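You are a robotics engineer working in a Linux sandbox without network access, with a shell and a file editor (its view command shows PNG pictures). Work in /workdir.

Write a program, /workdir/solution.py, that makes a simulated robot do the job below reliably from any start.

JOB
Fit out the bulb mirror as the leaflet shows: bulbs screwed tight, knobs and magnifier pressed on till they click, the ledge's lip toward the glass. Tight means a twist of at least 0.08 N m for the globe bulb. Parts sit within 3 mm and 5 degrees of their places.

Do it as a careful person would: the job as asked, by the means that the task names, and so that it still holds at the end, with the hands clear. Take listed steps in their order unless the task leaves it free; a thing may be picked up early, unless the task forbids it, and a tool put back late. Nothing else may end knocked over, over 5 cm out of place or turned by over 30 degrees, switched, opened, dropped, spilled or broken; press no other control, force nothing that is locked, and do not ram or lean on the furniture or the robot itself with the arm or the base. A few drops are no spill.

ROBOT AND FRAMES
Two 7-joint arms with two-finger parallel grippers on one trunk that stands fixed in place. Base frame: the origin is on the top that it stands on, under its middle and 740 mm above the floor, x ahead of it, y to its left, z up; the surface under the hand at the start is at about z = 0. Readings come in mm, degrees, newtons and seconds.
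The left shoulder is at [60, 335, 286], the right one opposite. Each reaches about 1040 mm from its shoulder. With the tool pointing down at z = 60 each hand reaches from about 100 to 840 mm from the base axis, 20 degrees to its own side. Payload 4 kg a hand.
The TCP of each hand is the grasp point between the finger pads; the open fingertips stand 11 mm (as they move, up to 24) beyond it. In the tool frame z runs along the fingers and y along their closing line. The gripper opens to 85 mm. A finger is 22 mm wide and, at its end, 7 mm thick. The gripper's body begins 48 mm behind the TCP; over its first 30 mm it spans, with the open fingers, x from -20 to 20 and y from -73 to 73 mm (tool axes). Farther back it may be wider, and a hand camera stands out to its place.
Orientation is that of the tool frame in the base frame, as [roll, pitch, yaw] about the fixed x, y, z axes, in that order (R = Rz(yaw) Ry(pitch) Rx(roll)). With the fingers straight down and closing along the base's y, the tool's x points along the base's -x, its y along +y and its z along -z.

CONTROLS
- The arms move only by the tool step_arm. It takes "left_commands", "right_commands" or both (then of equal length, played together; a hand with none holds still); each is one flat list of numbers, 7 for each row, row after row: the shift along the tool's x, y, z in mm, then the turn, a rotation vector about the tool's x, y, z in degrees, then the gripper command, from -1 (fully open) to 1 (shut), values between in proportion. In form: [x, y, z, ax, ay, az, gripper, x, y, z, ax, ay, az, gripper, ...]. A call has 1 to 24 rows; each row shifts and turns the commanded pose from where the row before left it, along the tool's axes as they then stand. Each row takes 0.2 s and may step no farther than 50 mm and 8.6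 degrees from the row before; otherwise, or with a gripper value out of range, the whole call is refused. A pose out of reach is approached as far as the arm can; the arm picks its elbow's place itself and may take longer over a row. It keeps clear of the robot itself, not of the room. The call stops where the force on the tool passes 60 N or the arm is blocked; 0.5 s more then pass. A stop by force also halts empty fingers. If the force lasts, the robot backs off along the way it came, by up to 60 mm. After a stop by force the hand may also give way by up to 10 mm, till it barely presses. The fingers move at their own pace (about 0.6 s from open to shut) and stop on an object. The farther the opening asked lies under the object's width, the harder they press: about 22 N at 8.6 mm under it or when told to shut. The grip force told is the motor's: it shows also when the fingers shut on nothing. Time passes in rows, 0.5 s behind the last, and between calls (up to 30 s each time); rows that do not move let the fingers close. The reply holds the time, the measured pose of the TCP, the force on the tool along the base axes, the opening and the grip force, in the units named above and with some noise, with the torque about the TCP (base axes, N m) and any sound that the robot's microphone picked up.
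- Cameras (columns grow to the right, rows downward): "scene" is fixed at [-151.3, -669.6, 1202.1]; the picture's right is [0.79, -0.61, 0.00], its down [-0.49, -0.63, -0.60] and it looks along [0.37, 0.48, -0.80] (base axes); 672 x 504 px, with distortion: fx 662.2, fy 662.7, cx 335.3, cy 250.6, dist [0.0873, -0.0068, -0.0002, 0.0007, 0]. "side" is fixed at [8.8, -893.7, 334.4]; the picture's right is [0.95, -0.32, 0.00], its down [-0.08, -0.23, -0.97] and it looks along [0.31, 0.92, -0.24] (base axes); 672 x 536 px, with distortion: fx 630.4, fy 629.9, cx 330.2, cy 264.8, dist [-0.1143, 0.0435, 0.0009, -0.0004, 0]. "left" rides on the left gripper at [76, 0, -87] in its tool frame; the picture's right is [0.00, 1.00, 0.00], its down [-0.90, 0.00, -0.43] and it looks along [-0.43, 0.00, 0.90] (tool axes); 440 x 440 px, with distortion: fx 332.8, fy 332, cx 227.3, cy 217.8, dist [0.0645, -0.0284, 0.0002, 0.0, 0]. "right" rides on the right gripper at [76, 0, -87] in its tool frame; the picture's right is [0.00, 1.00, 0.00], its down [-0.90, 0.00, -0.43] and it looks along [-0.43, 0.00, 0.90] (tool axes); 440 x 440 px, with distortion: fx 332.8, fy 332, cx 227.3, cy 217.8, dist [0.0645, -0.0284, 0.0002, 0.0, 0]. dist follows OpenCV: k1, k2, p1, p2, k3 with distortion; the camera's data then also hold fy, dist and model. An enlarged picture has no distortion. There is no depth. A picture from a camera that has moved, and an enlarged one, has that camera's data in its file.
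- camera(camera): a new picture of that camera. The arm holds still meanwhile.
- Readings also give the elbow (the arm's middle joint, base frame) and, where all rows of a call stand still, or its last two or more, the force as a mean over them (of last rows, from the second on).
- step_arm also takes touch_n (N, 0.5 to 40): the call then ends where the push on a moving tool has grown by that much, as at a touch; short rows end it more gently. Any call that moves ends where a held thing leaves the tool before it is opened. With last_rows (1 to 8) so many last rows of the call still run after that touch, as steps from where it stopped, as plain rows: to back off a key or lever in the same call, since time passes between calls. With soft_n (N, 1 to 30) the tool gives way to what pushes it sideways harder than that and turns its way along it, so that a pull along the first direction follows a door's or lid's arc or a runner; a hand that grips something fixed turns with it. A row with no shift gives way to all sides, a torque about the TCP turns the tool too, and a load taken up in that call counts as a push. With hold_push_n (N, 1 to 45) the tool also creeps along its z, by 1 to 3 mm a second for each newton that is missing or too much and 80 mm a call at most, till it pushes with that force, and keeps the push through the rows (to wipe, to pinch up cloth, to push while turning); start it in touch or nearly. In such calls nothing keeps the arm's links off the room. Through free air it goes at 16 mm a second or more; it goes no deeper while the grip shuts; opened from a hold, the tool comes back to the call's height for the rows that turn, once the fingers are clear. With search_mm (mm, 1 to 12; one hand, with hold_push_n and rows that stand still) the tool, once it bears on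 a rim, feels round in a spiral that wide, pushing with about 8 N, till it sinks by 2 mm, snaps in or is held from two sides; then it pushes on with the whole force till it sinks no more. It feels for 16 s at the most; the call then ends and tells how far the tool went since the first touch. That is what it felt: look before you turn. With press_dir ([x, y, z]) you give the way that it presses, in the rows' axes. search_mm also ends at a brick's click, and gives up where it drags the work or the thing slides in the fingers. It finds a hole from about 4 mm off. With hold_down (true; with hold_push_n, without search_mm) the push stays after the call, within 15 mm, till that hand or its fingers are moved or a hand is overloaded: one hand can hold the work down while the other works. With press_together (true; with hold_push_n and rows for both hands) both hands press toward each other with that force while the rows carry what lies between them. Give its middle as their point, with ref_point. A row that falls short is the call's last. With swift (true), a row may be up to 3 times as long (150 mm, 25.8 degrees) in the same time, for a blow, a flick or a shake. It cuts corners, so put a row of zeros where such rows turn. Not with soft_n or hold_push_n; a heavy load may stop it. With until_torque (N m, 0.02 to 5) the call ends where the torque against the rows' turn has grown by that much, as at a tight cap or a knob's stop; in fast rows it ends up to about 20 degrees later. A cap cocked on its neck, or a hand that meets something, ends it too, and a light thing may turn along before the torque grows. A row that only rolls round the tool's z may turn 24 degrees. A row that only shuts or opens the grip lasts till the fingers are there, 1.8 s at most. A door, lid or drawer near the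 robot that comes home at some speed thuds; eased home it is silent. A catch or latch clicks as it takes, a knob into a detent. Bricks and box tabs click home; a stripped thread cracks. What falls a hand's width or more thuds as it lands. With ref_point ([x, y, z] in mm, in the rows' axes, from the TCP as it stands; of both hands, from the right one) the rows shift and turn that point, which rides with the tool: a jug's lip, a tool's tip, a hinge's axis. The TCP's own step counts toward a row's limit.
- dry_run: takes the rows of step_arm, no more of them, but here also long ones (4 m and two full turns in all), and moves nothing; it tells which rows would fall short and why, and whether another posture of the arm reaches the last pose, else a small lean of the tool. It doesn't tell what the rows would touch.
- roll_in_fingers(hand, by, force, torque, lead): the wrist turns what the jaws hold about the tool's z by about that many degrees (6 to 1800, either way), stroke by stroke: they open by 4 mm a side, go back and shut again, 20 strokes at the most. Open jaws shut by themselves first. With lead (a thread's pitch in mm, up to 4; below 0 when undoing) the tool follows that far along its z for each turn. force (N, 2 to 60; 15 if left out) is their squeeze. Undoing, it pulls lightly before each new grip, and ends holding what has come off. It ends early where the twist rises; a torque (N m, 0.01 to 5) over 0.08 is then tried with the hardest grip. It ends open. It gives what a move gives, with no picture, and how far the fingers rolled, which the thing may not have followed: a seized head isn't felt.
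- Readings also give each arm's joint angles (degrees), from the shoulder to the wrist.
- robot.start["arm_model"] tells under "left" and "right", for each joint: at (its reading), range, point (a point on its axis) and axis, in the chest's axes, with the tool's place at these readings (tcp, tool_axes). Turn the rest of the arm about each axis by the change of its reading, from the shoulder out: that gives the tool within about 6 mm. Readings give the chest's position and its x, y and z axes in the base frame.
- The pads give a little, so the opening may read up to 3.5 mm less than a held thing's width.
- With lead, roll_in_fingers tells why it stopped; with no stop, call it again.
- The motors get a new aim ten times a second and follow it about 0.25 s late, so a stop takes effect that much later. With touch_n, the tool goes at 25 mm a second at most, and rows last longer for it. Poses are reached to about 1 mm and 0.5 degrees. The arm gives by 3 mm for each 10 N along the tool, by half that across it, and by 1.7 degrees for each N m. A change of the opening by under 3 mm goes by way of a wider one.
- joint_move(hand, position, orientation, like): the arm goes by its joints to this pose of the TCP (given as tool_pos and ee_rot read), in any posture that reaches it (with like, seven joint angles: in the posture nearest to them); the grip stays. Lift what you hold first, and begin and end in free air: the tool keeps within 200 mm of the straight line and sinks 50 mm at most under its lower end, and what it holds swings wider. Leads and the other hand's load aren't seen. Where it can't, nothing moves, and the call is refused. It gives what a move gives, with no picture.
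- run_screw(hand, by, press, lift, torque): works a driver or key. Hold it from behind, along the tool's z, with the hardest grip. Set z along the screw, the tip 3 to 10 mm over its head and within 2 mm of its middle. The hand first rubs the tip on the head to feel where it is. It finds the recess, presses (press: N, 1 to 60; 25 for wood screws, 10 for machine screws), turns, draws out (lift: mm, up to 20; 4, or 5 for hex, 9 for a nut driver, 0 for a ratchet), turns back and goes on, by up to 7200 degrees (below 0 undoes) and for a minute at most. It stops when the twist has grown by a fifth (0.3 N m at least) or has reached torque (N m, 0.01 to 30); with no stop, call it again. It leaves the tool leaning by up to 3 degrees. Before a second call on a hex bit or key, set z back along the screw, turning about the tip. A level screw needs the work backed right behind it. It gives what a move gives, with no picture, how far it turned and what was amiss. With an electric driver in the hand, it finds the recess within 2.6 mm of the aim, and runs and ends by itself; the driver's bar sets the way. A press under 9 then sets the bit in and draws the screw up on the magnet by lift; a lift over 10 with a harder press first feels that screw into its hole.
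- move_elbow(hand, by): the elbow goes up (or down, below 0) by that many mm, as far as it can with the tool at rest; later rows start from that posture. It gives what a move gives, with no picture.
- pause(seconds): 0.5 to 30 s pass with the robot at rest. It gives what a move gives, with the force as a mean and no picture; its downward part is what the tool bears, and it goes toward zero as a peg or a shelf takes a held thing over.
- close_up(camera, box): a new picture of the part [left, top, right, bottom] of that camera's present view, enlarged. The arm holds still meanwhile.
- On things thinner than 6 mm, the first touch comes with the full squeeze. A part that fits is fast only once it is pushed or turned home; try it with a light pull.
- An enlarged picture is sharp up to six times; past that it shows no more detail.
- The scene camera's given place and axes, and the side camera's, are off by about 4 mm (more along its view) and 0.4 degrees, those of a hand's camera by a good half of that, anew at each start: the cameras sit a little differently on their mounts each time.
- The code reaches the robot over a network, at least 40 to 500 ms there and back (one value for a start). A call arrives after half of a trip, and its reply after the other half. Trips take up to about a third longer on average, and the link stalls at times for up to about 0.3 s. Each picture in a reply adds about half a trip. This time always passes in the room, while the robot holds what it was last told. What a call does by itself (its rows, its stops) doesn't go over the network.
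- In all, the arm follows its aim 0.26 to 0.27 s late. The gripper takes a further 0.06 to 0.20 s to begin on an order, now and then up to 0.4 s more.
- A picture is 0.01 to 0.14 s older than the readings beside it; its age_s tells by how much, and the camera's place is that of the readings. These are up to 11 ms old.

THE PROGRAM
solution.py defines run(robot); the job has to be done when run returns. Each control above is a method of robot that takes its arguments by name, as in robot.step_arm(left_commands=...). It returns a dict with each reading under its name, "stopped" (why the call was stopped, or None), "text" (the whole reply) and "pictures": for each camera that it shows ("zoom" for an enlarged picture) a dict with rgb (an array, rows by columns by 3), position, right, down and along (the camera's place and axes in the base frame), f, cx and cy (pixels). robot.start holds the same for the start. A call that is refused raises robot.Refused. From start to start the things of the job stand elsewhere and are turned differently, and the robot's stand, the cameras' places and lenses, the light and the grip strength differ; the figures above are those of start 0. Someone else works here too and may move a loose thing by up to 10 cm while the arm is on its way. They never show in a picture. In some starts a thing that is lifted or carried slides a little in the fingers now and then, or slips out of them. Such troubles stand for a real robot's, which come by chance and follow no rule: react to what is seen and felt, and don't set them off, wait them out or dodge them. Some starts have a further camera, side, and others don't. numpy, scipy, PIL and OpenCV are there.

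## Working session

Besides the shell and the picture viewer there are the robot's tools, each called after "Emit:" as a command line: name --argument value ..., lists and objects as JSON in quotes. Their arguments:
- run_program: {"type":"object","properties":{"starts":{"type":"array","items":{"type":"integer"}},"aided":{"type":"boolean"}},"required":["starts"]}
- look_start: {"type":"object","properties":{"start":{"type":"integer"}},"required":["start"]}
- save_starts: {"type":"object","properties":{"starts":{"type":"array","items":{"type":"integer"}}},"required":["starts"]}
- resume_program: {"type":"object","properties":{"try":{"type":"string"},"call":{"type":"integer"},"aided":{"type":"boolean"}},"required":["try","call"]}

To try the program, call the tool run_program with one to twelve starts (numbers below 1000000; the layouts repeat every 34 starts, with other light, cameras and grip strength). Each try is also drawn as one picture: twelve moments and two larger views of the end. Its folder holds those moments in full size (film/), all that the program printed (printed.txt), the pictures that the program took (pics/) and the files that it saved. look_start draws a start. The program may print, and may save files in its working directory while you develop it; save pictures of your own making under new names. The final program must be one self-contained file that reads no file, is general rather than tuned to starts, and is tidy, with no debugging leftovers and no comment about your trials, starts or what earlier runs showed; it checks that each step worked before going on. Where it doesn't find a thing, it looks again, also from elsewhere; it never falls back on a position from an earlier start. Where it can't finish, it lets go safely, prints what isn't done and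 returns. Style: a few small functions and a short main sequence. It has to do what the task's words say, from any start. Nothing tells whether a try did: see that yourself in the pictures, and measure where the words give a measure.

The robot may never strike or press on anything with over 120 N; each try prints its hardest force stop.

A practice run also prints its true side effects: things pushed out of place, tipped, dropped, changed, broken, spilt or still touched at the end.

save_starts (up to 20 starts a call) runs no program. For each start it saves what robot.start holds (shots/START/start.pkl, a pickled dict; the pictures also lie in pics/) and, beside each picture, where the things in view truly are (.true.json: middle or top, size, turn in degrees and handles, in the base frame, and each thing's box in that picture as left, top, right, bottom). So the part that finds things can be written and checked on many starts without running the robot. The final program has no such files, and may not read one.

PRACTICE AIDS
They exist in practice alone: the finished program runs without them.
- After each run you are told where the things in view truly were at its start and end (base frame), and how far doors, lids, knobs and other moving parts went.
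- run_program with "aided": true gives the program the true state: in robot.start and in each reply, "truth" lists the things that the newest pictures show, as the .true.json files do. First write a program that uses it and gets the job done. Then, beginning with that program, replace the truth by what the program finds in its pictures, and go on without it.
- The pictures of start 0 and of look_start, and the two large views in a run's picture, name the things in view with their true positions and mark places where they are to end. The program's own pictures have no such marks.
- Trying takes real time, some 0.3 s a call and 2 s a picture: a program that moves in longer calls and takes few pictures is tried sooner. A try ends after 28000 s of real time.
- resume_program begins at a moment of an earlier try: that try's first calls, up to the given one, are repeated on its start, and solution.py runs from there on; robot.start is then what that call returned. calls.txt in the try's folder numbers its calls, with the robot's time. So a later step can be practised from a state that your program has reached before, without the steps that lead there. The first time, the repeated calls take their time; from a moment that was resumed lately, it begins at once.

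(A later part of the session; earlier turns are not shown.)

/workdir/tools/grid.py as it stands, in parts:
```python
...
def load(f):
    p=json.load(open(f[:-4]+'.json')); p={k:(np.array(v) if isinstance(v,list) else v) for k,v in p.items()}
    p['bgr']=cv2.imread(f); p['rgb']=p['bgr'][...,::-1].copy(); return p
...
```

```bash
cd /workdir && python3 tools/lay.py; cat tools/lay.py; python3 - <<'E'
import pickle,json
s=pickle.load(open('shots/0/start.pkl','rb'))
for k,v in s.items():
    if k=='pictures': print(k,{a:list(b.keys()) for a,b in v.items()})
    else: print(k,':',v)
E
ls shots/0 shots/0/pics; cat shots/0/pics/*scene.true.json | head -c 3000
```

```text
0 S  boa[350,-30,8]y-90 hol[351,260,17]y-90 fra[260,-94,28]y-12T1 lea[643,-45,133]y-90 k[344,-294,16] k[349,-433,16] b[240,125,41] b[280,347,41] b[349,361,41] b[364,140,41] b[478,379,41] b[495,197,41] led[402,-296,9]y71T78 m[263,-359,15]
1 S  boa[313,55,8]y-90 hol[313,345,17]y-90 fra[308,55,29]y-90 lea[593,55,133]y-90 k[150,-342,16] k[196,-156,16] b[132,25,19]T66 b[134,265,35] b[154,370,41] b[265,247,31]T51 b[334,446,41] b[454,432,41] led[272,-139,13]y-5T90 m[404,-305,15]
2 S  boa[363,55,8]y-90 hol[363,345,17]y-90 fra[285,39,28]y87T1 lea[650,40,133]y-90 k[375,-342,16] k[487,-12,16] b[178,246,35] b[222,362,41] b[334,462,41] b[396,248,41] b[496,451,41] b[512,377,41] led[488,-164,13]y-29T90 m[240,-302,15]
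3 S  boa[363,-45,8]y-90 hol[363,245,17]y-90 fra[279,-71,29]y26 lea[643,-45,133]y-90 k[362,-316,16] k[542,-287,14]T17 b[211,194,41] b[244,264,41] b[322,159,41] b[408,381,41] b[414,166,41] b[516,222,41] led[208,-448,13]y109T90 m[409,-407,15]
4 S  boa[363,-95,8]y-90 hol[363,195,17]y-90 fra[358,-95,29]y-90 lea[643,-95,133]y-90 k[196,-189,16] k[333,-454,16] button b[212,169,41] b[228,300,41] b[323,100,41] b[333,322,41] b[400,314,41] b[470,299,41] led[224,-388,13]y73T90 m[322,-311,15]
5 S  boa[313,5,8]y-90 hol[313,295,17]y-90 fra[255,17,28]y2 lea[593,5,133]y-90 k[294,-277,16] k[556,-346,10] b[132,266,35] b[144,235,25]T112 b[251,397,41] b[327,429,41] b[440,344,41] b[479,255,41] led[140,-211,12]y-122T98 m[337,-189,15]
6 S  boa[313,5,8]y-90 hol[313,295,17]y-90 fra[308,5,29]y-90 lea[593,5,133]y-90 k[133,-23,14]T17 k[137,-325,14]T21 b[126,63,35] b[167,237,41] b[234,399,21]T74 b[352,416,41] b[417,416,41] b[454,304,41] led[243,-196,13]y-179T90 m[440,-215,15]
7 S  boa[363,55,8]y-90 hol[363,345,17]y-90 fra[320,16,29]y160 lea[643,55,133]y-90 k[250,-298,16] k[489,-257,16] b[158,267,16]T73 b[185,357,35] b[240,431,41] b[315,431,41] b[483,442,41] b[544,320,35] led[184,-225,12]y-4T91 m[260,-363,15]
8 S  boa[363,-95,8]y-90 hol[363,195,17]y-90 fra[317,-89,29]y-172 lea[643,-95,133]y-90 button k[214,-343,16] k[421,-431,16] button b[81,18,16]T73 b[218,209,41] b[251,323,41] b[314,114,41] b[369,302,41] b[543,155,35] led[276,-395,13]y58T90 m[413,-341,15]
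9 S  boa[363,-45,8]y-90 hol[363,245,17]y-90 fra[249,-66,28]y-16T1 lea[643,-45,133]y-90 k[492,-262,16] k[592,-368,10] button b[201,200,41] b[212,137,22]T73 b[228,280,41] b[369,343,41] b[480,156,41] b[505,256,41] led[315,-309,13]y-131T90 m[368,-403,15]
10 S  boa[363,105,8]y-90 hol[363,395,17]y-90 fra[358,105,29]y-90 lea[650,129,133]y-89 k[227,-143,16] k[512,-211,16] b[83,452,15]T74 b[179,258,35] b[228,421,41] b[418,489,41] b[466,309,41] b[495,513,41] led[344,-296,13]y-105T90 m[222,-262,15]
11 S  boa[313,55,8]y-90 hol[313,345,17]y-90 fra[300,7,29]y8 lea[593,55,133]y-90 button k[176,-250,16] k[451,-294,16] button b[164,266,41] b[178,463,41] b[282,218,41] b[324,466,41] b[432,295,41] b[451,444,41] led[336,-337,13]y82T90 m[270,-329,15]
12 S  boa[363,-45,8]y-90 hol[363,245,17]y-90 fra[358,-45,29]y-90 lea[643,-45,133]y-90 k[166,-365,10] k[196,-14,16] b[179,208,35] b[241,270,41] b[245,362,41] b[315,382,41] b[488,357,22]T73 b[518,275,41] led[178,-242,11]y71T83 m[515,-337,15]
13 S  boa[363,5,8]y-90 hol[363,295,17]y-90 fra[358,5,29]y-90 lea[643,5,133]y-90 k[197,-152,16] k[385,-365,16] button b[178,271,35] b[264,427,41] b[425,203,41] b[434,423,41] b[533,271,29]T123 b[540,229,19]T66 led[413,-211,13]y-54T90 m[541,-343,14]T10
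14 S  boa[331,-38,8]y-91 hol[337,252,17]y-91 fra[236,-9,28]y174T1 lea[636,-38,133]y-93 k[333,-406,16] k[452,-399,16] button b[185,200,41] b[192,281,41] b[198,352,41] b[321,357,41] b[458,196,41] b[473,282,41] led[215,-349,13]y55T90 m[137,-212,12]T8
15 S  boa[360,-40,8]y-90 hol[362,250,17]y-90 fra[324,-1,29]y-15 lea[650,-73,133]y-89 k[455,-283,16] k[607,-406,10] b[201,290,41] b[276,385,41] b[286,288,45] b[386,380,41] b[438,211,45] b[529,258,41] led[294,-421,13]y-2T90 m[353,-287,15]
16 S  boa[363,-45,8]y-90 hol[363,245,17]y-90 fra[299,-12,28]y-174T1 lea[643,-45,133]y-90 k[157,-197,10] k[164,-399,10] b[198,252,41] b[221,347,41] b[423,359,41] b[481,276,41] b[494,362,41] b[531,213,41] led[519,-371,13]y-95T90 m[263,-371,15]
17 S  boa[363,-95,8]y-90 hol[363,195,17]y-90 fra[358,-95,29]y-90 lea[650,-79,133]y-89 k[187,-76,14]T23 k[215,-412,16] button b[178,-25,35] b[182,71,35] b[239,218,41] b[308,294,41] b[397,301,41] b[545,203,35] led[247,-487,13]y-10T90 m[400,-487,15]
18 S  boa[363,-45,8]y-90 hol[363,245,17]y-90 fra[358,-45,29]y-90 lea[645,-39,133]y-89 k[171,-91,10] k[410,-314,16] b[173,86,35] b[195,289,41] b[229,181,41] b[272,346,41] b[365,354,41] b[485,342,41] led[334,-406,13]y146T90 m[438,-440,15]
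19 S  boa[363,-45,8]y-90 hol[363,245,17]y-90 fra[381,-45,29]y-94 lea[643,-45,133]y-90 button k[282,-469,16] k[429,-244,16] button b[183,31,35] b[200,270,41] b[276,350,21]T74 b[349,346,41] b[478,373,41] b[503,177,41] led[338,-316,13]y-46T90 m[206,-373,15]
20 S  boa[363,-45,8]y-90 hol[363,245,17]y-90 fra[279,-49,29]y69 lea[643,-45,133]y-90 k[179,-280,13]T14 k[182,-333,13]T15 b[182,227,35] b[205,317,41] b[245,207,41] b[377,366,41] b[506,4,41] b[511,226,41] led[376,-463,13]y74T90 m[648,-320,9]
21 S  boa[363,-45,8]y-90 hol[363,245,17]y-90 fra[358,-45,29]y-90 lea[650,-69,133]y-89 k[182,-190,13]T15 k[449,-236,16] b[183,133,35] b[207,221,41] b[317,346,41] b[343,157,41] b[465,374,41] b[516,297,41] led[211,-407,13]y164T90 m[206,-344,15]
22 S  boa[313,5,8]y-90 hol[313,295,17]y-90 fra[322,-12,29]y88 lea[596,-3,133]y-90 button k[181,-290,16] k[241,-393,16] b[187,317,41] b[326,204,41] b[351,412,41] b[458,399,41] b[467,315,41] b[494,278,18]T81 led[503,-274,11]y118T96 m[336,-353,15]
23 S  boa[363,-45,8]y-90 hol[363,245,17]y-90 fra[292,-53,28]y180T1 lea[645,-20,133]y-90 button k[206,-372,16] k[514,-284,16] button b[178,173,35] b[247,149,41] b[303,344,41] b[438,382,41] b[495,65,41] b[503,180,41] led[427,-445,13]y138T90 m[388,-312,15]
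24 S  boa[361,31,8]y-90 hol[361,321,17]y-90 fra[356,31,29]y-90 lea[651,51,133]y-90 button k[187,-314,15]T24 k[450,-369,16] button b[150,78,16]T73 b[193,274,41] b[212,350,41] b[234,436,41] b[285,283,45] b[485,370,41] led[559,-267,10]y-44T86 m[332,-324,15]
25 S  boa[363,105,8]y-90 hol[363,395,17]y-90 fra[292,88,29]y-94 lea[643,105,133]y-90 k[308,-255,16] k[517,-61,16] b[199,379,41] b[199,465,41] b[369,476,41] b[450,488,41] b[475,308,41] b[489,228,41] led[198,-189,13]y89T90 m[451,-281,15]
26 S  boa[363,5,8]y-90 hol[363,295,17]y-90 fra[250,-24,28]y166T1 lea[647,-9,133]y-90 k[235,-328,16] k[524,-318,16] b[202,356,41] b[298,433,41] b[350,183,41] b[429,401,21]T74 b[498,69,41] b[522,369,41] led[218,-238,13]y-70T90 m[490,-176,15]
27 S  boa[363,55,8]y-90 hol[363,345,17]y-90 fra[358,55,29]y-90 lea[645,59,133]y-90 k[133,-260,10] k[305,-148,16] button b[113,84,16]T73 b[180,128,35] b[268,461,41] b[420,256,41] b[511,350,41] b[515,434,41] led[209,-190,13]y-86T90 m[276,-343,15]
28 S  boa[363,-45,8]y-90 hol[363,245,17]y-90 fra[358,-45,29]y-90 lea[643,-45,133]y-90 k[147,-333,10] k[430,-436,16] button b[200,163,41] b[211,229,41] b[275,153,41] b[311,347,41] b[383,350,41] b[500,213,41] led[272,-475,13]y95T90 m[285,-306,15]
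29 S  boa[363,-45,8]y-90 hol[363,245,17]y-90 fra[316,-52,29]y161 lea[650,-44,133]y-90 button k[295,-440,16] k[360,-441,16] button b[141,251,16]T73 b[177,171,35] b[225,192,22]T73 b[309,343,41] b[501,190,41] b[569,306,15]T74 led[187,-286,12]y23T87 m[509,-405,15]
30 S  boa[313,5,8]y-90 hol[313,295,17]y-90 fra[283,-45,29]y99 lea[593,18,133]y-90 k[277,-338,16] k[330,-385,16] b[136,260,35] b[171,383,41] b[208,208,41] b[315,415,41] b[381,390,41] b[491,309,35] led[259,-411,13]y60T90 m[362,-310,15]
31 S  boa[363,-95,8]y-90 hol[363,195,17]y-90 fra[358,-95,29]y-90 lea[643,-95,133]y-90 k[199,-292,16] k[529,-470,16] b[224,246,41] b[287,233,45] b[317,322,41] b[363,233,45] b[436,305,41] b[506,251,41] led[450,-493,13]y-112T90 m[350,-474,15]
32 S  boa[363,-45,8]y-90 hol[363,245,17]y-90 fra[355,-17,29]y89 lea[643,-45,133]y-90 k[178,-112,10] k[312,-449,16] b[213,279,41] b[295,325,41] b[363,207,45] b[407,371,41] b[498,202,41] b[498,281,41] led[513,-336,13]y151T90 m[194,-333,15]
33 S  boa[363,55,8]y-90 hol[363,345,17]y-90 fra[379,72,29]y85 lea[643,55,133]y-90 k[183,-44,14]T17 k[488,-321,16] b[183,176,20]T66 b[199,252,41] b[228,335,41] b[299,477,41] b[367,469,41] b[543,357,35] led[509,-208,13]y-50T90 m[267,-315,15]
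import json,pickle,glob,sys
def truth(s):
    T={}
    for f in glob.glob(f'/workdir/shots/{s}/pics/*.true.json'):
        for t in json.load(open(f))['things']:
            T[(t['name'],tuple(t.get('centre',t.get('top',[0]))))]=t
    return [t for k,t in sorted(T.items())]
if __name__=='__main__':
  for s in range(34):
    d=pickle.load(open(f'/workdir/shots/{s}/start.pkl','rb'))
    o=f"{s} {'S' if 'side' in d['pictures'] else '-'} "
    for t in truth(s):
        n=t['name'].split()[-1]
        if 'centre' not in t: o+=' '+n+'?'; continue
        c=[int(x) for x in t['centre']]
        if n in('bulb','knob','magnifier'): o+=f" {n[0]}{c}"+(f"T{t.get('tilt')}" if t.get('tilt') else '')
        elif n in ('frame','ledge','holder','leaflet','board'): o+=f" {n[:3]}{c}y{t.get('yaw',999):.0f}"+(f"T{t.get('tilt')}" if t.get('tilt') else '')
        else: o+=' '+n
    print(o.replace(', ',','))
stopped : None
text : time: 0.0
left_tool_pos: [435.6, 148.4, 318.7]
left_ee_rot: [180.0, 0.0, -180.0]
left_wrist_force: [0.2, 0.4, 0.0]
left_wrist_torque: [-0.02, -0.02, 0.0]
left_width: 85.4
left_finger_force: 0.0
left_joint angles: [-4.0, 19.8, -42.0, 85.6, 13.3, 79.7, 141.3]
left_elbow: [196.2, 348.1, 684.5]
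right_tool_pos: [426.4, -171.9, 286.9]
right_ee_rot: [180.0, 0.0, 180.0]
right_wrist_force: [-0.5, 0.3, 0.6]
right_wrist_torque: [-0.02, 0.0, -0.01]
right_width: 85.5
right_finger_force: 0.1
right_joint angles: [-10.7, 19.4, -46.0, 93.2, 14.4, 73.5, 142.2]
right_elbow: [191.9, -362.9, 682.6]
chest position: [0.0, -0.0, 285.8]
chest axes: [[1.0, 0.0, 0.0], [0.0, 1.0, 0.0], [0.0, 0.0, 1.0]]
time : 0.0
left_tool_pos : [435.6, 148.4, 318.7]
left_ee_rot : [180.0, 0.0, -180.0]
left_wrist_force : [0.2, 0.4, 0.0]
left_wrist_torque : [-0.02, -0.02, 0.0]
left_width : 85.4
left_finger_force : 0.0
left_joint angles : [-4.0, 19.8, -42.0, 85.6, 13.3, 79.7, 141.3]
left_elbow : [196.2, 348.1, 684.5]
right_tool_pos : [426.4, -171.9, 286.9]
right_ee_rot : [180.0, 0.0, 180.0]
right_wrist_force : [-0.5, 0.3, 0.6]
right_wrist_torque : [-0.02, 0.0, -0.01]
right_width : 85.5
right_finger_force : 0.1
right_joint angles : [-10.7, 19.4, -46.0, 93.2, 14.4, 73.5, 142.2]
right_elbow : [191.9, -362.9, 682.6]
chest position : [0.0, -0.0, 285.8]
chest axes : [[1.0, 0.0, 0.0], [0.0, 1.0, 0.0], [0.0, 0.0, 1.0]]
pictures {'scene': ['position', 'right', 'down', 'along', 'f', 'cx', 'cy', 'fy', 'dist', 'model', 'age_s', 'rgb'], 'right': ['position', 'right', 'down', 'along', 'f', 'cx', 'cy', 'fy', 'dist', 'model', 'age_s', 'rgb'], 'left': ['position', 'right', 'down', 'along', 'f', 'cx', 'cy', 'fy', 'dist', 'model', 'age_s', 'rgb'], 'side': ['position', 'right', 'down', 'along', 'f', 'cx', 'cy', 'fy', 'dist', 'model', 'age_s', 'rgb']}
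arm_model : {'left': {'at': [-4.0, 19.8, -41.96, 85.63, 13.3, 79.66, 141.34], 'range': [[-175.0, 175.0], [-126.0, 126.0], [-175.0, 175.0], [2.0, 145.0], [-175.0, 175.0], [-117.0, 117.0], [-175.0, 175.0]], 'point': [[60.0, 330.0, -128.3], [59.6, 335.4, 0.0], [130.3, 346.7, 198.0], [197.7, 346.7, 397.4], [354.1, 213.6, 361.4], [435.4, 148.3, 342.4], [435.3, 148.2, 174.9]], 'axis': [[0.0, 0.0, -1.0], [-0.0698, 0.9976, 0.0], [0.3379, 0.0237, 0.9409], [0.5756, 0.7857, -0.2265], [0.7682, -0.6145, -0.1795], [0.6247, 0.7809, -0.0001], [-0.0001, -0.0001, -1.0]], 'slides': [False, False, False, False, False, False, False], 'tcp': [435.3, 148.2, 32.9], 'tool_axes': [[-1.0, 0.0, 0.0001], [0.0, 1.0, -0.0001], [-0.0001, -0.0001, -1.0]]}, 'right': {'at': [-10.7, 19.4, -45.99, 93.25, 14.42, 73.48, 142.21], 'range': [[-175.0, 175.0], [-126.0, 126.0], [-175.0, 175.0], [2.0, 145.0], [-175.0, 175.0], [-117.0, 117.0], [-175.0, 175.0]], 'point': [[60.0, -330.0, -128.3], [59.0, -335.3, 0.0], [126.5, -354.5, 198.5], [191.7, -362.4, 398.4], [346.2, -234.7, 340.8], [426.4, -172.4, 310.7], [426.4, -172.2, 143.3]], 'axis': [[0.0, 0.0, 1.0], [0.1857, 0.9826, 0.0], [-0.3264, 0.0617, -0.9432], [-0.5375, 0.8087, 0.2389], [-0.7578, -0.5875, 0.2839], [-0.6127, 0.7903, 0.0001], [-0.0003, -0.0003, 1.0]], 'slides': [False, False, False, False, False, False, False], 'tcp': [426.4, -172.1, 1.2], 'tool_axes': [[-1.0, 0.0001, -0.0003], [0.0001, 1.0, 0.0003], [0.0003, 0.0003, -1.0]]}}
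shots/0:
pics
start.pkl

shots/0/pics:
000_left.json
000_left.png
000_left.true.json
000_right.json
000_right.png
000_right.true.json
000_scene.json
000_scene.png
000_scene.true.json
000_side.json
000_side.png
000_side.true.json
{"time_s": 0.0, "things": [{"name": "bulb mirror frame", "centre": [260.0, -94.0, 28.0], "size": [320.0, 260.0, 46.0], "yaw": -12.0, "tilt": 1, "foot_top_z": [3.0, 53.0], "box": [228, 244, 425, 400]}, {"name": "phone ledge", "centre": [402.0, -296.0, 9.0], "size": [70.0, 14.0, 46.0], "yaw": 71.0, "tilt": 78, "foot_top_z": [-3.0, 20.0], "box": [424, 337, 459, 374]}, {"name": "globe bulb", "centre": [349.0, 361.0, 41.0], "size": [39.0, 39.0, 70.0], "yaw": -129.0, "tilt": 0, "foot_top_z": [6.0, 77.0], "box": [230, 157, 247, 181]}, {"name": "globe bulb", "centre": [364.0, 140.0, 41.0], "size": [39.0, 39.0, 70.0], "yaw": 34.0, "tilt": 0, "foot_top_z": [6.0, 77.0], "box": [288, 209, 307, 233]}, {"name": "globe bulb", "centre": [240.0, 125.0, 41.0], "size": [39.0, 39.0, 70.0], "yaw": -134.0, "tilt": 0, "foot_top_z": [6.0, 77.0], "box": [246, 240, 265, 264]}, {"name": "globe bulb", "centre": [478.0, 379.0, 41.0], "size": [39.0, 39.0, 70.0], "yaw": -36.0, "tilt": 0, "foot_top_z": [6.0, 77.0], "box": [270, 129, 286, 153]}, {"name": "globe bulb", "centre": [280.0, 347.0, 41.0], "size": [39.0, 39.0, 70.0], "yaw": -169.0, "tilt": 0, "foot_top_z": [6.0, 77.0], "box": [208, 172, 226, 196]}, {"name": "globe bulb", "centre": [495.0, 197.0, 41.0], "size": [39.0, 39.0, 70.0], "yaw": -168.0, "tilt": 0, "foot_top_z": [6.0, 77.0], "box": [319, 168, 337, 193]}, {"name": "dimmer knob", "centre": [344.0, -294.0, 16.0], "size": [28.0, 28.0, 20.0], "yaw": -110.0, "tilt": 0, "foot_top_z": [6.0, 26.0], "box": [412, 361, 427, 378]}, {"name": "dimmer knob", "centre": [349.0, -433.0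, 16.0], "size": [28.0, 28.0, 20.0], "yaw": -90.0, "tilt": 0, "foot_top_z": [6.0, 26.0], "box": [464, 412, 480, 431]}, {"name": "round magnifier", "centre": [263.0, -359.0, 15.0], "size": [54.0, 54.0, 18.0], "yaw": -34.0, "tilt": 0, "foot_top_z": [6.0, 24.0], "box": [396, 403, 426, 435]}, {"name": "bulb mirror leaflet", "centre": [643.0, -45.0, 133.0], "size": [420.0, 193.0, 265.0], "yaw": -90.0, "tilt": 0, "foot_top_z": [0.0, 265.0], "box": [354, 80, 559, 306]}, {"name": "blue work board", "centre": [350.0, -30.0, 8.0], "size": [900.0, 340.0, 15.0], "yaw": -90.0, "tilt": 0, "foot_top_z": [0.0, 16.0], "box": [168, 137, 553, 503]}, {"name": "bulb holder", "centre": [351.0, 260.0, 17.0], "size": [136.0, 212.0, 21.0], "yaw": -90.0, "tilt": 0, "foot_top_z": [6.0, 27.0], "box": [210, 161, 317, 243]}]}
```

View /workdir/start0/pics/000_scene.png

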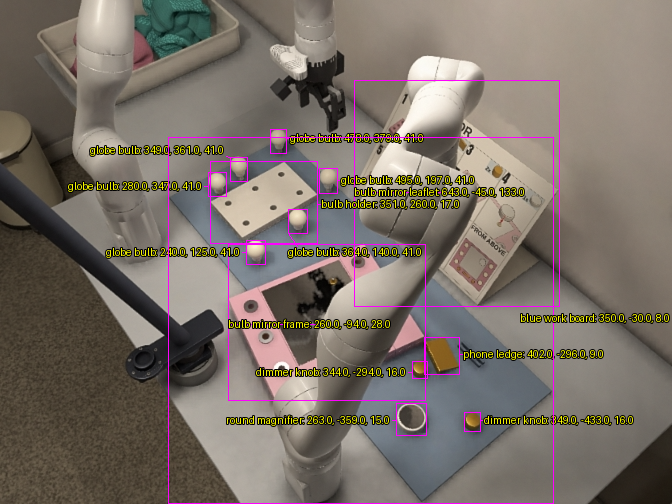

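```bash
cd /workdir && ls -t v | head -40; ls runs/007_start4 runs/007_start4/pics; cat runs/009_start4/log.txt | head -80 | cut -c1-260
```

```text
a.png
b.png
runs/007_start4:
calls.txt
film
film.png
pics
printed.txt
solution.py

runs/007_start4/pics:
000_left.json
000_left.png
000_right.json
000_right.png
000_scene.json
000_scene.png
000_side.json
000_side.png
032_right.json
032_right.png
033_right.json
033_right.png
039_left.json
039_left.png
040_scene.json
040_scene.png
043_left.json
043_left.png
044_right.json
044_right.png
045_zoom.json
045_zoom.png
051_left.json
051_left.png
055_left.json
055_left.png
057_left.json
057_left.png
061_left.json
061_left.png
065_left.json
065_left.png
078_left.json
078_left.png
085_left.json
085_left.png
091_left.json
091_left.png
096_left.json
096_left.png
102_left.json
102_left.png
107_left.json
107_left.png
112_left.json
112_left.png
116_scene.json
116_scene.png
[1.8] right go p=[348.5,-351.1,299.9] r=[179.9,0.3,-180.0] F=[0.8,-0.3,-0.3] T=[-0.03,-0.02,0.01] w=85.0 gf=0.0 
[6.8] left go p=[155.8,-20.4,398.9] r=[180.0,-0.2,-9.8] F=[-0.6,0.6,0.0] T=[0.04,-0.01,-0.01] w=85.5 gf=0.1 
[9.0] left go p=[147.6,-171.7,310.8] r=[-174.5,23.4,-43.1] F=[-0.2,0.2,1.0] T=[0.0,0.03,0.01] w=85.5 gf=0.0 ['left hand out of reach,approached as far as the arm can: row 6 (row 6: joint 6 at its end (1 is at the should']
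[11.9] left go p=[358.3,-2.4,194.3] r=[-179.8,49.8,0.2] F=[0.2,-0.2,0.5] T=[0.0,0.01,-0.02] w=85.5 gf=0.0 
[14.8] left go p=[350.0,246.6,331.8] r=[-180.0,-0.1,0.0] F=[-0.2,-0.4,0.3] T=[-0.01,-0.01,-0.04] w=85.5 gf=0.0 
[18.6] left go p=[349.5,248.3,330.1] r=[179.7,-0.2,90.1] F=[0.2,-0.8,0.3] T=[-0.01,-0.03,0.0] w=85.5 gf=0.0 
[21.1] left go p=[349.1,37.8,259.7] r=[-179.9,64.3,90.2] F=[0.0,0.4,-0.7] T=[0.0,0.01,-0.02] w=85.5 gf=0.1 
[22.7] right go p=[329.5,-452.2,118.7] r=[179.8,0.0,-179.9] F=[-0.5,0.5,-0.5] T=[-0.02,0.01,-0.01] w=53.1 gf=0.1 
[23.8] right go p=[331.3,-454.6,32.3] r=[179.9,0.0,180.0] F=[0.8,-0.1,0.4] T=[0.0,-0.03,-0.01] w=53.1 gf=0.2 
[24.9] right grip p=[331.5,-454.7,32.7] r=[179.9,0.0,-179.9] F=[-2.1,0.1,2.8] T=[-0.01,0.0,-0.02] w=27.2 gf=33.8 
[25.9] right go p=[332.2,-454.9,109.4] r=[179.8,0.1,180.0] F=[0.0,0.2,0.0] T=[0.02,-0.01,-0.01] w=27.2 gf=33.0 
[27.9] right go p=[346.0,-200.3,249.5] r=[180.0,0.1,-179.9] F=[0.7,-0.1,-0.6] T=[0.04,0.03,-0.05] w=27.2 gf=33.3 
[30.6] right go p=[349.4,-200.6,249.7] r=[119.8,0.2,180.0] F=[0.5,0.4,-0.1] T=[-0.02,0.05,0.01] w=27.2 gf=33.6 
[32.9] right go p=[349.8,-199.5,250.6] r=[-179.8,-0.1,-180.0] F=[-0.2,-0.3,-0.9] T=[0.01,0.02,0.02] w=27.2 gf=33.9 
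[35.0] right go p=[329.7,-455.0,110.5] r=[-180.0,-0.2,-180.0] F=[1.4,0.9,-0.5] T=[-0.01,0.04,0.01] w=27.2 gf=33.8 
[36.0] right go p=[330.9,-453.5,32.6] r=[-179.9,-0.2,-179.9] F=[-1.3,-2.0,4.1] T=[0.02,0.05,-0.01] w=27.2 gf=34.1 
[37.2] right grip p=[331.7,-454.2,31.9] r=[-180.0,-0.2,-179.9] F=[0.1,-0.2,-0.5] T=[0.01,-0.03,-0.03] w=53.7 gf=0.0 
[38.2] right go p=[331.5,-453.3,118.0] r=[-179.8,-0.1,-179.9] F=[0.1,0.6,0.2] T=[0.04,0.03,0.01] w=53.7 gf=0.0 
[39.6] right go p=[321.8,-310.5,121.1] r=[-179.8,0.1,-180.0] F=[-0.3,0.2,-0.7] T=[0.0,0.0,-0.02] w=79.3 gf=0.1 
[40.9] right go p=[321.4,-311.6,29.3] r=[179.8,-0.1,-180.0] F=[1.1,0.1,-0.3] T=[0.01,0.0,-0.04] w=79.7 gf=0.1 
[42.6] right grip p=[321.4,-311.6,29.2] r=[179.9,0.0,-179.8] F=[-0.5,-0.7,0.4] T=[0.0,-0.03,0.02] w=52.8 gf=34.2 
[43.7] right go p=[322.5,-310.3,110.6] r=[179.9,0.0,-179.8] F=[0.2,-0.5,-0.3] T=[-0.04,0.01,-0.02] w=52.8 gf=34.6 
[45.3] right go p=[349.5,-198.6,250.5] r=[-180.0,0.0,-179.8] F=[0.8,-0.5,-0.5] T=[0.02,0.02,-0.01] w=52.8 gf=33.6 
[47.7] right go p=[349.5,-200.1,249.3] r=[120.0,-0.1,180.0] F=[0.1,0.1,-0.5] T=[-0.02,-0.01,0.0] w=52.8 gf=34.2 
[50.0] right go p=[349.2,-200.6,250.4] r=[-180.0,0.0,179.8] F=[-0.3,0.5,-0.7] T=[-0.03,0.02,0.04] w=52.8 gf=33.7 
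[51.8] right go p=[321.0,-309.5,108.2] r=[179.8,-0.1,179.9] F=[0.4,0.4,-1.0] T=[0.03,0.0,-0.01] w=52.8 gf=34.3 
[52.9] right go p=[321.9,-309.3,28.6] r=[179.8,0.0,179.8] F=[0.6,-1.3,9.7] T=[0.06,0.1,0.02] w=52.8 gf=33.6 
[54.5] right grip p=[321.9,-309.3,28.5] r=[179.8,0.0,179.9] F=[0.6,-0.3,0.2] T=[-0.03,0.0,-0.06] w=78.9 gf=0.1 
[55.8] right go p=[321.3,-313.4,120.3] r=[179.8,0.1,179.9] F=[0.5,0.0,-0.6] T=[-0.01,0.0,0.01] w=78.9 gf=0.0 
[56.8] right grip p=[321.4,-313.4,120.7] r=[179.8,0.0,179.9] F=[-0.4,0.3,-0.3] T=[-0.03,0.0,0.0] w=85.0 gf=0.0 
[59.8] right go p=[329.1,-302.3,320.4] r=[180.0,0.1,-93.7] F=[0.5,0.1,0.4] T=[-0.03,-0.03,0.01] w=85.0 gf=0.0 ['right hand out of reach,approached as far as the arm can: row 12 (row 12: joint 6,7 at its end (1 is at the ']
[63.3] left go p=[349.1,248.0,331.5] r=[-179.9,0.0,0.0] F=[0.3,-0.3,0.4] T=[-0.01,-0.02,0.0] w=85.5 gf=0.0 
[64.9] left go p=[331.2,320.8,158.3] r=[-179.9,0.1,0.0] F=[-0.2,-0.6,-0.2] T=[0.02,-0.03,-0.01] w=64.2 gf=0.0 
[66.1] left go p=[330.9,321.6,65.2] r=[-179.9,0.1,0.0] F=[-0.6,-0.4,-0.5] T=[-0.01,-0.01,0.03] w=64.2 gf=0.0 
[67.8] left grip p=[330.8,321.4,66.5] r=[-179.9,0.0,0.0] F=[-0.9,0.5,2.8] T=[0.03,0.05,0.04] w=39.5 gf=33.3 
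[69.2] left go p=[332.7,322.3,160.3] r=[-179.9,0.0,0.0] F=[-0.4,0.5,0.1] T=[-0.01,0.02,-0.01] w=39.5 gf=34.3 
[70.8] left go p=[347.2,148.4,251.2] r=[-179.8,0.0,-0.1] F=[0.1,0.2,-0.5] T=[-0.02,0.06,0.0] w=39.5 gf=33.8 
[73.3] right go p=[350.3,-37.9,255.6] r=[-179.9,64.5,-90.2] F=[0.3,1.2,0.2] T=[0.01,0.0,-0.02] w=85.0 gf=0.0 
[76.5] left go p=[349.6,148.3,249.7] r=[-180.0,-0.1,90.0] F=[-0.4,0.4,0.1] T=[-0.01,-0.01,-0.01] w=39.5 gf=34.1 
[80.0] right go p=[331.0,-398.8,328.0] r=[-180.0,0.1,179.9] F=[0.0,-0.3,-0.5] T=[0.0,-0.03,-0.01] w=85.0 gf=0.2 
[82.2] left go p=[447.9,28.2,161.9] r=[-180.0,-0.1,89.9] F=[0.6,-0.8,-0.4] T=[0.02,-0.01,0.0] w=39.5 gf=33.5 
[84.0] left go p=[446.6,30.0,110.4] r=[-180.0,-0.1,89.8] F=[-0.8,0.4,-0.2] T=[-0.02,-0.02,0.0] w=39.5 gf=33.8 
[86.1] left go p=[448.1,28.4,93.0] r=[179.9,-0.1,89.8] F=[0.2,-1.0,-0.3] T=[0.0,-0.07,-0.03] w=39.5 gf=34.0 ['stopped in row 8 (left hand): the force on the tool changed by as much as was asked; the commanded pose now li']
[87.1] left grip p=[448.1,28.4,93.0] r=[179.9,-0.1,89.8] F=[-0.2,-0.8,0.8] T=[-0.02,-0.02,0.06] w=52.3 gf=0.0 
[88.1] left roll p=[447.3,28.3,93.7] r=[-180.0,0.0,118.7] F=[0.8,0.2,0.4] T=[0.0,-0.01,0.03] w=52.3 gf=0.1 
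J7 -152.2
[89.5] left grip p=[448.5,29.2,93.9] r=[179.8,0.0,118.7] F=[2.1,0.3,0.5] T=[0.05,-0.05,-0.02] w=39.2 gf=25.8 
[94.8] left screw p=[449.0,29.8,91.5] r=[179.8,0.4,158.1] F=[2.8,2.9,2.7] T=[-0.22,-0.05,-0.01] w=39.2 gf=25.6 
   TRUTH globe bulb [448.0, 30.0, 65.0] 36.0 0 [30.0, 101.0]
[96.0] left grip p=[447.6,28.7,91.1] r=[179.9,0.1,158.2] F=[0.5,0.8,0.0] T=[-0.01,0.01,0.02] w=52.9 gf=0.1 
[100.3] left roll p=[446.8,28.2,90.0] r=[-179.8,0.0,69.3] F=[0.2,0.6,-0.2] T=[0.03,-0.01,-0.03] w=52.9 gf=0.0 
J7 -63.2
[101.5] left grip p=[447.2,29.0,89.7] r=[-179.8,0.0,68.8] F=[0.6,2.4,-0.4] T=[-0.01,-0.01,0.0] w=39.2 gf=26.4 
[106.4] left screw p=[448.3,29.0,87.3] r=[179.9,0.2,109.2] F=[-0.6,0.6,0.1] T=[0.01,0.03,-0.02] w=39.2 gf=26.4 
   TRUTH globe bulb [448.0, 30.0, 63.0] 76.0 0 [28.0, 98.0]
[107.5] left grip p=[446.7,29.1,87.6] r=[-179.9,0.0,109.1] F=[0.1,0.9,-0.4] T=[-0.01,0.01,0.01] w=52.5 gf=0.1 
[112.4] left roll p=[447.0,28.7,87.8] r=[179.8,0.1,77.2] F=[0.0,0.5,-0.5] T=[0.01,0.0,0.0] w=52.5 gf=0.0 
J7 -71.3
[113.6] left grip p=[447.5,29.0,87.6] r=[179.8,0.0,77.1] F=[0.3,0.4,0.4] T=[-0.01,0.0,-0.04] w=39.1 gf=26.8 
[118.5] left screw p=[448.5,29.0,85.1] r=[-180.0,0.4,116.8] F=[-2.4,2.1,0.8] T=[0.03,-0.06,0.01] w=39.1 gf=26.4 
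   TRUTH globe bulb [448.0, 30.0, 60.0] 116.0 0 [25.0, 96.0]
[119.8] left grip p=[447.8,28.8,84.1] r=[-179.8,0.0,116.8] F=[0.3,0.2,-0.6] T=[-0.01,-0.04,0.01] w=52.8 gf=0.1 
[124.6] left roll p=[448.1,27.9,85.8] r=[179.9,0.1,58.9] F=[-0.7,0.7,0.1] T=[-0.04,-0.01,0.01] w=52.8 gf=0.0 
J7 -55.4
[126.3] left grip p=[447.0,28.7,85.7] r=[-179.8,0.2,58.8] F=[-2.7,2.6,2.7] T=[-0.03,0.01,0.0] w=38.9 gf=34.3 
[128.3] left tw p=[446.9,28.8,85.6] r=[-179.8,0.2,53.8] F=[-2.7,1.2,0.8] T=[-0.01,-0.03,0.04] w=38.9 gf=34.1 
[130.3] left tw p=[446.8,28.8,85.6] r=[-179.8,0.2,48.8] F=[-2.2,2.4,3.0] T=[-0.03,-0.02,0.0] w=38.9 gf=33.0 
[132.3] left tw p=[446.6,29.0,85.6] r=[-179.9,0.1,44.0] F=[-2.1,1.9,2.5] T=[0.11,0.19,0.05] w=38.9 gf=33.5 
[134.3] left tw p=[446.6,29.0,85.5] r=[-179.8,0.2,38.9] F=[-3.0,2.4,4.2] T=[-0.02,-0.05,0.02] w=38.9 gf=33.7 
[136.3] left tw p=[446.5,29.1,85.5] r=[-179.8,0.2,33.8] F=[-3.6,1.6,3.4] T=[0.01,0.0,0.02] w=38.9 gf=33.9 
   TRUTH globe bulb [448.0, 30.0, 60.0] 91.0 0 [25.0, 95.0]
[138.4] left tw p=[446.5,29.2,85.4] r=[-179.8,0.2,28.8] F=[-1.8,2.7,3.2] T=[0.06,0.03,0.02] w=38.9 gf=34.4 
[140.4] left tw p=[446.5,29.3,85.4] r=[-179.8,0.2,24.2] F=[-2.8,2.0,1.8] T=[0.0,0.02,0.02] w=38.9 gf=34.2 
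[142.4] left tw p=[446.5,29.5,85.4] r=[-179.8,0.2,19.1] F=[-2.8,2.3,0.6] T=[-0.02,-0.01,0.02] w=38.9 gf=34.5 
[144.4] left tw p=[446.5,29.6,85.3] r=[-179.8,0.2,14.0] F=[-2.8,2.8,1.7] T=[-0.03,-0.02,0.04] w=38.9 gf=33.6 
[146.4] left tw p=[446.5,29.7,85.3] r=[-179.8,0.2,8.8] F=[-2.5,1.9,3.0] T=[-0.05,0.03,0.03] w=38.9 gf=33.5 
   TRUTH globe bulb [448.0, 30.0, 60.0] 66.0 0 [25.0, 95.0]
[148.5] left tw p=[446.4,29.7,85.3] r=[-179.8,0.2,3.9] F=[-3.7,1.8,1.9] T=[-0.01,0.01,-0.01] w=38.9 gf=33.8 
[150.5] left tw p=[446.4,29.8,85.3] r=[-179.8,0.2,-1.0] F=[-1.4,1.0,1.4] T=[-0.04,-0.05,-0.02] w=38.9 gf=34.1 
[152.5] left tw p=[446.4,30.0,85.3] r=[-179.8,0.2,-6.4] F=[-3.9,3.6,2.2] T=[0.07,0.14,0.0] w=38.9 gf=33.8 
```

```bash
cd /workdir && cat dev/e4.py; grep -v "^$" runs/006_start4/printed.txt | cut -c1-330 | head -70
```

```text
def run(robot):
    L,R=arms(robot)
    L.go([350,450,330])
    loc=lambda x,y,z: np.array([363+y,-95-x,z])
    def press(src,w,dst,zt,off,push,search):
        R.go([*src[:2],120],down(0),g=1-2*(w+25)/85); R.go(src); R.grip(1); R.go([*src[:2],110]); 
        R.go([*dst[:2],110]); R.go([dst[0]+off[0],dst[1]+off[1],zt+18])
        robot.camera(camera='right')
        R.go([dst[0]+off[0],dst[1]+off[1],zt-5],touch_n=3,step=3)
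        R.rows([[0,0,0,0,0,0,1]]*4,'push',hold_push_n=push,**search)
        R.note(robot.pause(seconds=0.5))
        R.rows([[0,0,0,0,0,0,1]]*8,'push2',hold_push_n=push+15)
        R.rows([[0,0,-3,0,0,0,1]],'pull')
        R.width(w+20); R.go([*dst[:2],160]); R.grip(-1)
        tell(robot,'knob' if w<40 else 'magni',dst,'right')
    press([333,-454,32.5],28,loc(75,-110,0),65.5,(0,0),15,{})
    press([322,-311,28],54,loc(55,65,0),63,(2,0),15,dict(search_mm=4))
    R.go([400,-300,250])
    for src,dst,off,tq in (([333,322],loc(-125,85,0),(0,0),0.12),([400,314],loc(-125,5,0),(2,0),0.07)):
        L.go([*src,160],down(0),g=-0.5); L.go([*src,65]); L.grip(1); L.go([*src,160]); L.go([*dst[:2],160])
        L.go([dst[0]+off[0],dst[1]+off[1],110]); robot.camera(camera='left')
        L.go([dst[0]+off[0],dst[1]+off[1],70],touch_n=3,step=3)
        L.rows([[0,0,0,0,0,0,1]]*4,'push',hold_push_n=8,search_mm=4)
        tell(robot,'bulb',dst,'left')
        for i in range(3):
            L.call('roll_in_fingers',by=360,force=15,torque=tq,lead=2.8)
            tell(robot,'globe',dst,'left')
        L.g=-0.5;L.go([*dst[:2],160])
    tell(robot,'frame')
[3.9] left go p=[349.2,448.8,329.6] r=[-179.7,0.2,-180.0] F=[0.5,0.7,0.1] T=[-0.04,0.0,0.01] w=85.5 gf=0.1  
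[6.3] right go p=[333.1,-452.4,118.7] r=[179.9,0.1,180.0] F=[-0.1,-0.3,0.2] T=[0.0,0.0,-0.02] w=53.2 gf=0.0  
[7.5] right go p=[333.8,-453.3,30.2] r=[179.9,0.0,180.0] F=[0.1,-0.1,0.2] T=[0.02,0.01,0.03] w=53.2 gf=0.1  
[9.2] right grip p=[334.0,-453.8,30.0] r=[-180.0,0.0,180.0] F=[0.2,0.0,-0.2] T=[-0.04,0.03,0.0] w=27.0 gf=33.8  
[10.2] right go p=[333.4,-453.1,109.5] r=[179.9,0.0,180.0] F=[-1.3,-0.4,-0.6] T=[0.02,-0.04,0.0] w=27.0 gf=34.1  
[12.3] right go p=[253.6,-169.8,109.9] r=[-180.0,0.0,-179.9] F=[-0.1,0.7,-0.1] T=[0.05,0.0,-0.01] w=27.0 gf=33.4  
[13.2] right go p=[254.4,-169.2,82.5] r=[-180.0,0.1,180.0] F=[-0.1,0.3,-0.7] T=[0.0,0.01,0.04] w=27.0 gf=33.8  
[14.8] right go p=[253.2,-169.1,74.3] r=[-180.0,0.1,-179.9] F=[-0.4,-0.7,0.1] T=[-0.01,0.04,0.03] w=27.0 gf=33.4 stopped in row 5 (right hand): the force on the tool changed by as much as was asked; the commanded pose now lies on the row's line,as far along as the tool got ["stopped in row 5 (right hand): the force on the tool c
[16.2] right push p=[254.3,-169.5,67.1] r=[-179.9,0.3,179.9] F=[4.5,-3.2,1.8] T=[-0.03,-0.07,0.0] w=27.0 gf=33.5  
[17.3] right  p=[254.3,-169.5,66.9] r=[-179.9,0.3,179.9] F=[5.0,-2.6,1.6] T=[0.0,-0.14,0.01] w=27.0 gf=33.7  
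[19.5] right push2 p=[254.3,-169.5,63.7] r=[-179.9,0.5,179.8] F=[2.4,-6.1,27.8] T=[-0.03,-0.04,-0.05] w=27.0 gf=33.4  ['heard: snap']
[20.3] right pull p=[254.3,-169.6,63.7] r=[-180.0,0.5,179.8] F=[3.8,-4.3,16.5] T=[-0.09,-0.06,0.03] w=27.0 gf=33.5  
[21.9] right grip p=[254.2,-169.6,63.7] r=[-180.0,0.5,179.8] F=[0.7,0.2,0.4] T=[0.0,0.02,0.01] w=48.5 gf=0.1  
[23.2] right go p=[251.5,-169.5,150.4] r=[179.7,0.1,179.8] F=[0.0,1.2,0.0] T=[0.0,-0.03,0.0] w=48.5 gf=0.0  
[24.4] right grip p=[251.5,-169.8,150.7] r=[179.7,0.0,179.8] F=[0.2,-0.5,0.0] T=[0.01,-0.02,0.05] w=85.3 gf=0.1  
   TRUTH dimmer knob [254.0, -170.0, 52.0] -121.0 0 [42.0, 62.0]
[26.1] right go p=[321.7,-310.5,121.8] r=[-180.0,-0.1,-180.0] F=[-0.2,-0.2,-0.7] T=[0.0,0.02,0.02] w=79.2 gf=0.1  
[27.3] right go p=[322.9,-311.4,29.0] r=[-179.9,-0.1,-180.0] F=[0.4,-0.2,-0.5] T=[0.03,0.0,0.05] w=79.2 gf=0.2  
[29.0] right grip p=[323.2,-311.5,29.4] r=[-179.9,0.0,-179.9] F=[0.6,1.1,0.5] T=[0.0,0.0,-0.02] w=52.4 gf=33.5  
[30.1] right go p=[323.9,-310.7,111.1] r=[-179.9,-0.1,-180.0] F=[-0.6,-0.3,-0.4] T=[0.01,-0.02,-0.04] w=52.4 gf=32.9  
[31.9] right go p=[430.2,-147.9,111.3] r=[-179.9,0.0,-179.9] F=[-0.4,-0.1,0.2] T=[0.0,-0.02,0.02] w=52.4 gf=33.4  
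[32.7] right go p=[432.0,-147.7,82.1] r=[-179.8,0.0,-179.8] F=[-0.5,-0.5,-0.6] T=[0.02,0.02,0.03] w=52.4 gf=33.2  
[34.4] right go p=[430.5,-149.2,74.3] r=[-179.9,-0.1,-180.0] F=[1.2,0.8,0.4] T=[0.03,-0.01,-0.04] w=52.4 gf=34.0 stopped in row 5 (right hand): the force on the tool changed by as much as was asked; the commanded pose now lies on the row's line,as far along as the tool got ["stopped in row 5 (right hand): the force on the tool c
[37.0] right push p=[428.6,-149.6,65.3] r=[-179.9,-0.1,-179.8] F=[-0.4,0.4,1.4] T=[-0.03,0.02,0.01] w=52.4 gf=33.6 stopped in row 4 (right hand): it sank and bears again,or is held from two sides; the commanded pose is now the measured one ['the right tool went since the first touch: [-0.7,-0.2,-7.6]','heard: snap','stopped in r
[38.1] right  p=[428.6,-149.6,65.3] r=[-179.9,-0.1,-179.8] F=[-0.4,-0.4,0.2] T=[0.02,0.04,-0.01] w=52.4 gf=33.7  
[40.3] right push2 p=[428.6,-149.5,65.3] r=[-179.9,0.1,-179.9] F=[-4.6,-3.4,28.3] T=[-0.02,0.16,-0.06] w=52.4 gf=33.3  
[41.1] right pull p=[428.6,-149.5,65.3] r=[-179.9,0.1,-179.8] F=[-4.5,-2.4,22.0] T=[-0.04,0.14,-0.04] w=52.4 gf=33.9  
[42.8] right grip p=[428.7,-149.6,65.3] r=[-179.9,0.1,-179.8] F=[0.9,-0.2,0.5] T=[0.0,0.0,-0.01] w=74.0 gf=0.0  
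[44.1] right go p=[429.1,-149.7,147.3] r=[-179.9,0.2,-179.9] F=[-0.2,-0.6,0.2] T=[-0.03,-0.03,-0.01] w=74.0 gf=0.1  
[45.1] right grip p=[429.6,-148.9,146.9] r=[-179.9,0.1,-179.9] F=[-0.4,-0.5,0.6] T=[0.0,0.0,0.02] w=84.8 gf=0.0  
   TRUTH round magnifier [428.0, -150.0, 51.0] 12.0 0 [42.0, 60.0]
[46.9] right go p=[399.8,-300.0,250.5] r=[-180.0,0.3,-179.9] F=[0.5,-0.4,-0.6] T=[0.01,0.0,0.02] w=84.8 gf=0.2  
[48.5] left go p=[333.3,318.9,161.0] r=[179.8,-0.2,-179.9] F=[-0.3,0.3,1.1] T=[-0.01,0.04,-0.04] w=64.6 gf=0.0  
[49.7] left go p=[332.1,321.5,63.9] r=[-179.9,-0.2,180.0] F=[-0.1,-1.6,0.2] T=[0.03,0.0,0.02] w=64.6 gf=0.0  
[51.4] left grip p=[332.1,321.5,64.3] r=[180.0,-0.1,180.0] F=[-0.3,-0.7,-0.2] T=[0.01,0.0,0.01] w=39.2 gf=33.7  
[52.6] left go p=[332.2,320.3,159.9] r=[180.0,-0.1,180.0] F=[-0.1,-0.2,-1.2] T=[0.0,0.01,0.02] w=39.2 gf=33.9  
[54.6] left go p=[448.7,30.5,160.4] r=[179.9,-0.1,-180.0] F=[-0.1,-0.4,-0.5] T=[-0.02,-0.01,0.01] w=39.2 gf=33.9  
[55.6] left go p=[448.9,29.8,108.8] r=[180.0,0.0,-180.0] F=[-0.2,-0.8,-0.2] T=[-0.01,-0.01,0.0] w=39.2 gf=33.6  
[57.9] left go p=[447.4,30.2,91.0] r=[179.9,0.0,-180.0] F=[1.6,2.6,-0.1] T=[0.01,-0.02,-0.02] w=39.2 gf=33.6 stopped in row 8 (left hand): the force on the tool changed by as much as was asked; the commanded pose now lies on the row's line,as far along as the tool got ["stopped in row 8 (left hand): the force on the tool changed
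[75.1] left push p=[447.3,30.3,90.7] r=[179.6,0.4,-178.1] F=[4.3,-8.9,1.8] T=[0.09,-0.08,-0.04] w=39.2 gf=33.1  ['the left tool went since the first touch: [-0.1,0.1,-0.3]']
   TRUTH globe bulb [448.0, 30.0, 68.0] -92.0 0 [33.0, 103.0]
[108.7] left roll_in_fingers p=[447.6,31.2,89.0] r=[179.1,-0.1,-177.5] F=[-0.7,0.1,-0.5] T=[-0.01,0.02,-0.01] w=57.5 gf=0.0  ['fingers rolled: 360.0','strokes: 3']
   TRUTH globe bulb [448.0, 30.0, 65.0] -92.0 0 [30.0, 100.0]
[141.6] left roll_in_fingers p=[447.4,30.7,86.9] r=[179.0,0.2,-177.7] F=[0.4,-0.8,-0.7] T=[0.01,0.03,-0.01] w=57.5 gf=0.1  ['fingers rolled: 360.0','strokes: 3']
   TRUTH globe bulb [448.0, 30.0, 62.0] -92.0 0 [27.0, 98.0]
[183.4] left roll_in_fingers p=[448.1,30.2,85.5] r=[179.8,0.8,-112.5] F=[-0.3,-0.7,-0.5] T=[0.01,0.0,-0.04] w=57.5 gf=0.1 the twist at the wrist rose to the torque asked for ['fingers rolled: 323.0','strokes: 4','stopped: the twist at the wrist rose to the torque asked for']
   TRUTH globe bulb [448.0, 30.0, 60.0] -88.0 0 [24.0, 95.0]
[184.6] left go p=[448.5,29.9,160.2] r=[179.9,0.8,-112.5] F=[-0.8,0.4,-0.2] T=[-0.04,0.02,0.03] w=64.5 gf=0.1  
[187.0] left go p=[398.3,314.2,160.7] r=[180.0,-0.2,-179.8] F=[-0.8,0.3,-0.2] T=[-0.05,-0.02,-0.02] w=64.5 gf=0.0  
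[188.2] left go p=[395.9,314.3,65.6] r=[179.9,-0.4,-179.6] F=[-0.6,-0.5,-0.7] T=[0.0,-0.01,0.0] w=64.5 gf=0.0  
[189.9] left grip p=[395.9,314.1,66.4] r=[179.8,-0.3,-179.7] F=[0.0,-0.3,-0.1] T=[0.03,0.03,-0.03] w=38.0 gf=33.3  
[191.1] left go p=[396.6,313.5,159.7] r=[179.9,-0.3,-179.6] F=[-0.6,0.1,-1.2] T=[-0.04,0.06,-0.02] w=38.0 gf=33.7  
[193.9] left go p=[367.8,29.5,160.4] r=[-180.0,0.0,179.9] F=[0.8,0.3,0.2] T=[-0.01,-0.01,0.03] w=38.0 gf=34.2  
[194.9] left go p=[370.4,29.7,111.0] r=[179.9,0.1,179.9] F=[-0.3,-0.6,0.5] T=[-0.03,0.0,0.02] w=38.0 gf=34.1  
[196.4] left go p=[370.2,29.2,104.2] r=[-180.0,0.0,179.9] F=[0.5,-0.2,1.2] T=[-0.02,0.0,-0.02] w=38.0 gf=33.5 stopped in row 4 (left hand): the force on the tool changed by as much as was asked; the commanded pose now lies on the row's line,as far along as the tool got ["stopped in row 4 (left hand): the force on the tool change
[201.3] left push p=[364.8,30.3,92.8] r=[179.5,-1.2,-179.7] F=[0.5,0.4,0.1] T=[-0.02,0.0,0.02] w=38.0 gf=34.2 stopped in row 4 (left hand): it sank and bears again,or is held from two sides; the commanded pose is now the measured one ['the left tool went since the first touch: [-5.4,0.8,-11.2]','stopped in row 4 (left hand): it 
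   TRUTH globe bulb [368.0, 30.0, 68.0] 17.0 0 [33.0, 103.0]
[235.7] left roll_in_fingers p=[368.6,30.4,90.4] r=[179.6,-1.3,-179.8] F=[0.2,-0.5,0.3] T=[-0.01,-0.02,0.01] w=56.6 gf=0.0  ['fingers rolled: 360.0','strokes: 3']
   TRUTH globe bulb [368.0, 30.0, 65.0] 15.0 0 [30.0, 100.0]
[269.6] left roll_in_fingers p=[368.3,30.3,87.6] r=[179.6,-1.2,-179.7] F=[-0.4,-0.7,-0.2] T=[-0.03,0.02,0.02] w=55.4 gf=0.1  ['fingers rolled: 360.0','strokes: 3']
   TRUTH globe bulb [368.0, 30.0, 62.0] 15.0 0 [27.0, 98.0]
[312.2] left roll_in_fingers p=[368.7,30.4,84.8] r=[178.6,0.3,-102.2] F=[0.7,0.5,1.1] T=[-0.03,0.0,-0.01] w=55.4 gf=0.1 the twist at the wrist rose to the torque asked for ['fingers rolled: 322.0','strokes: 4','stopped: the twist at the wrist rose to the torque asked for']
   TRUTH globe bulb [368.0, 30.0, 60.0] 32.0 0 [24.0, 95.0]
[313.3] left go p=[367.4,30.4,160.0] r=[178.7,0.3,-102.2] F=[0.3,0.6,0.7] T=[0.03,0.0,0.03] w=63.5 gf=0.0  
   TRUTH bulb mirror frame [358.0, -94.0, 29.0] -90.0 0 [6.0, 52.0]
```

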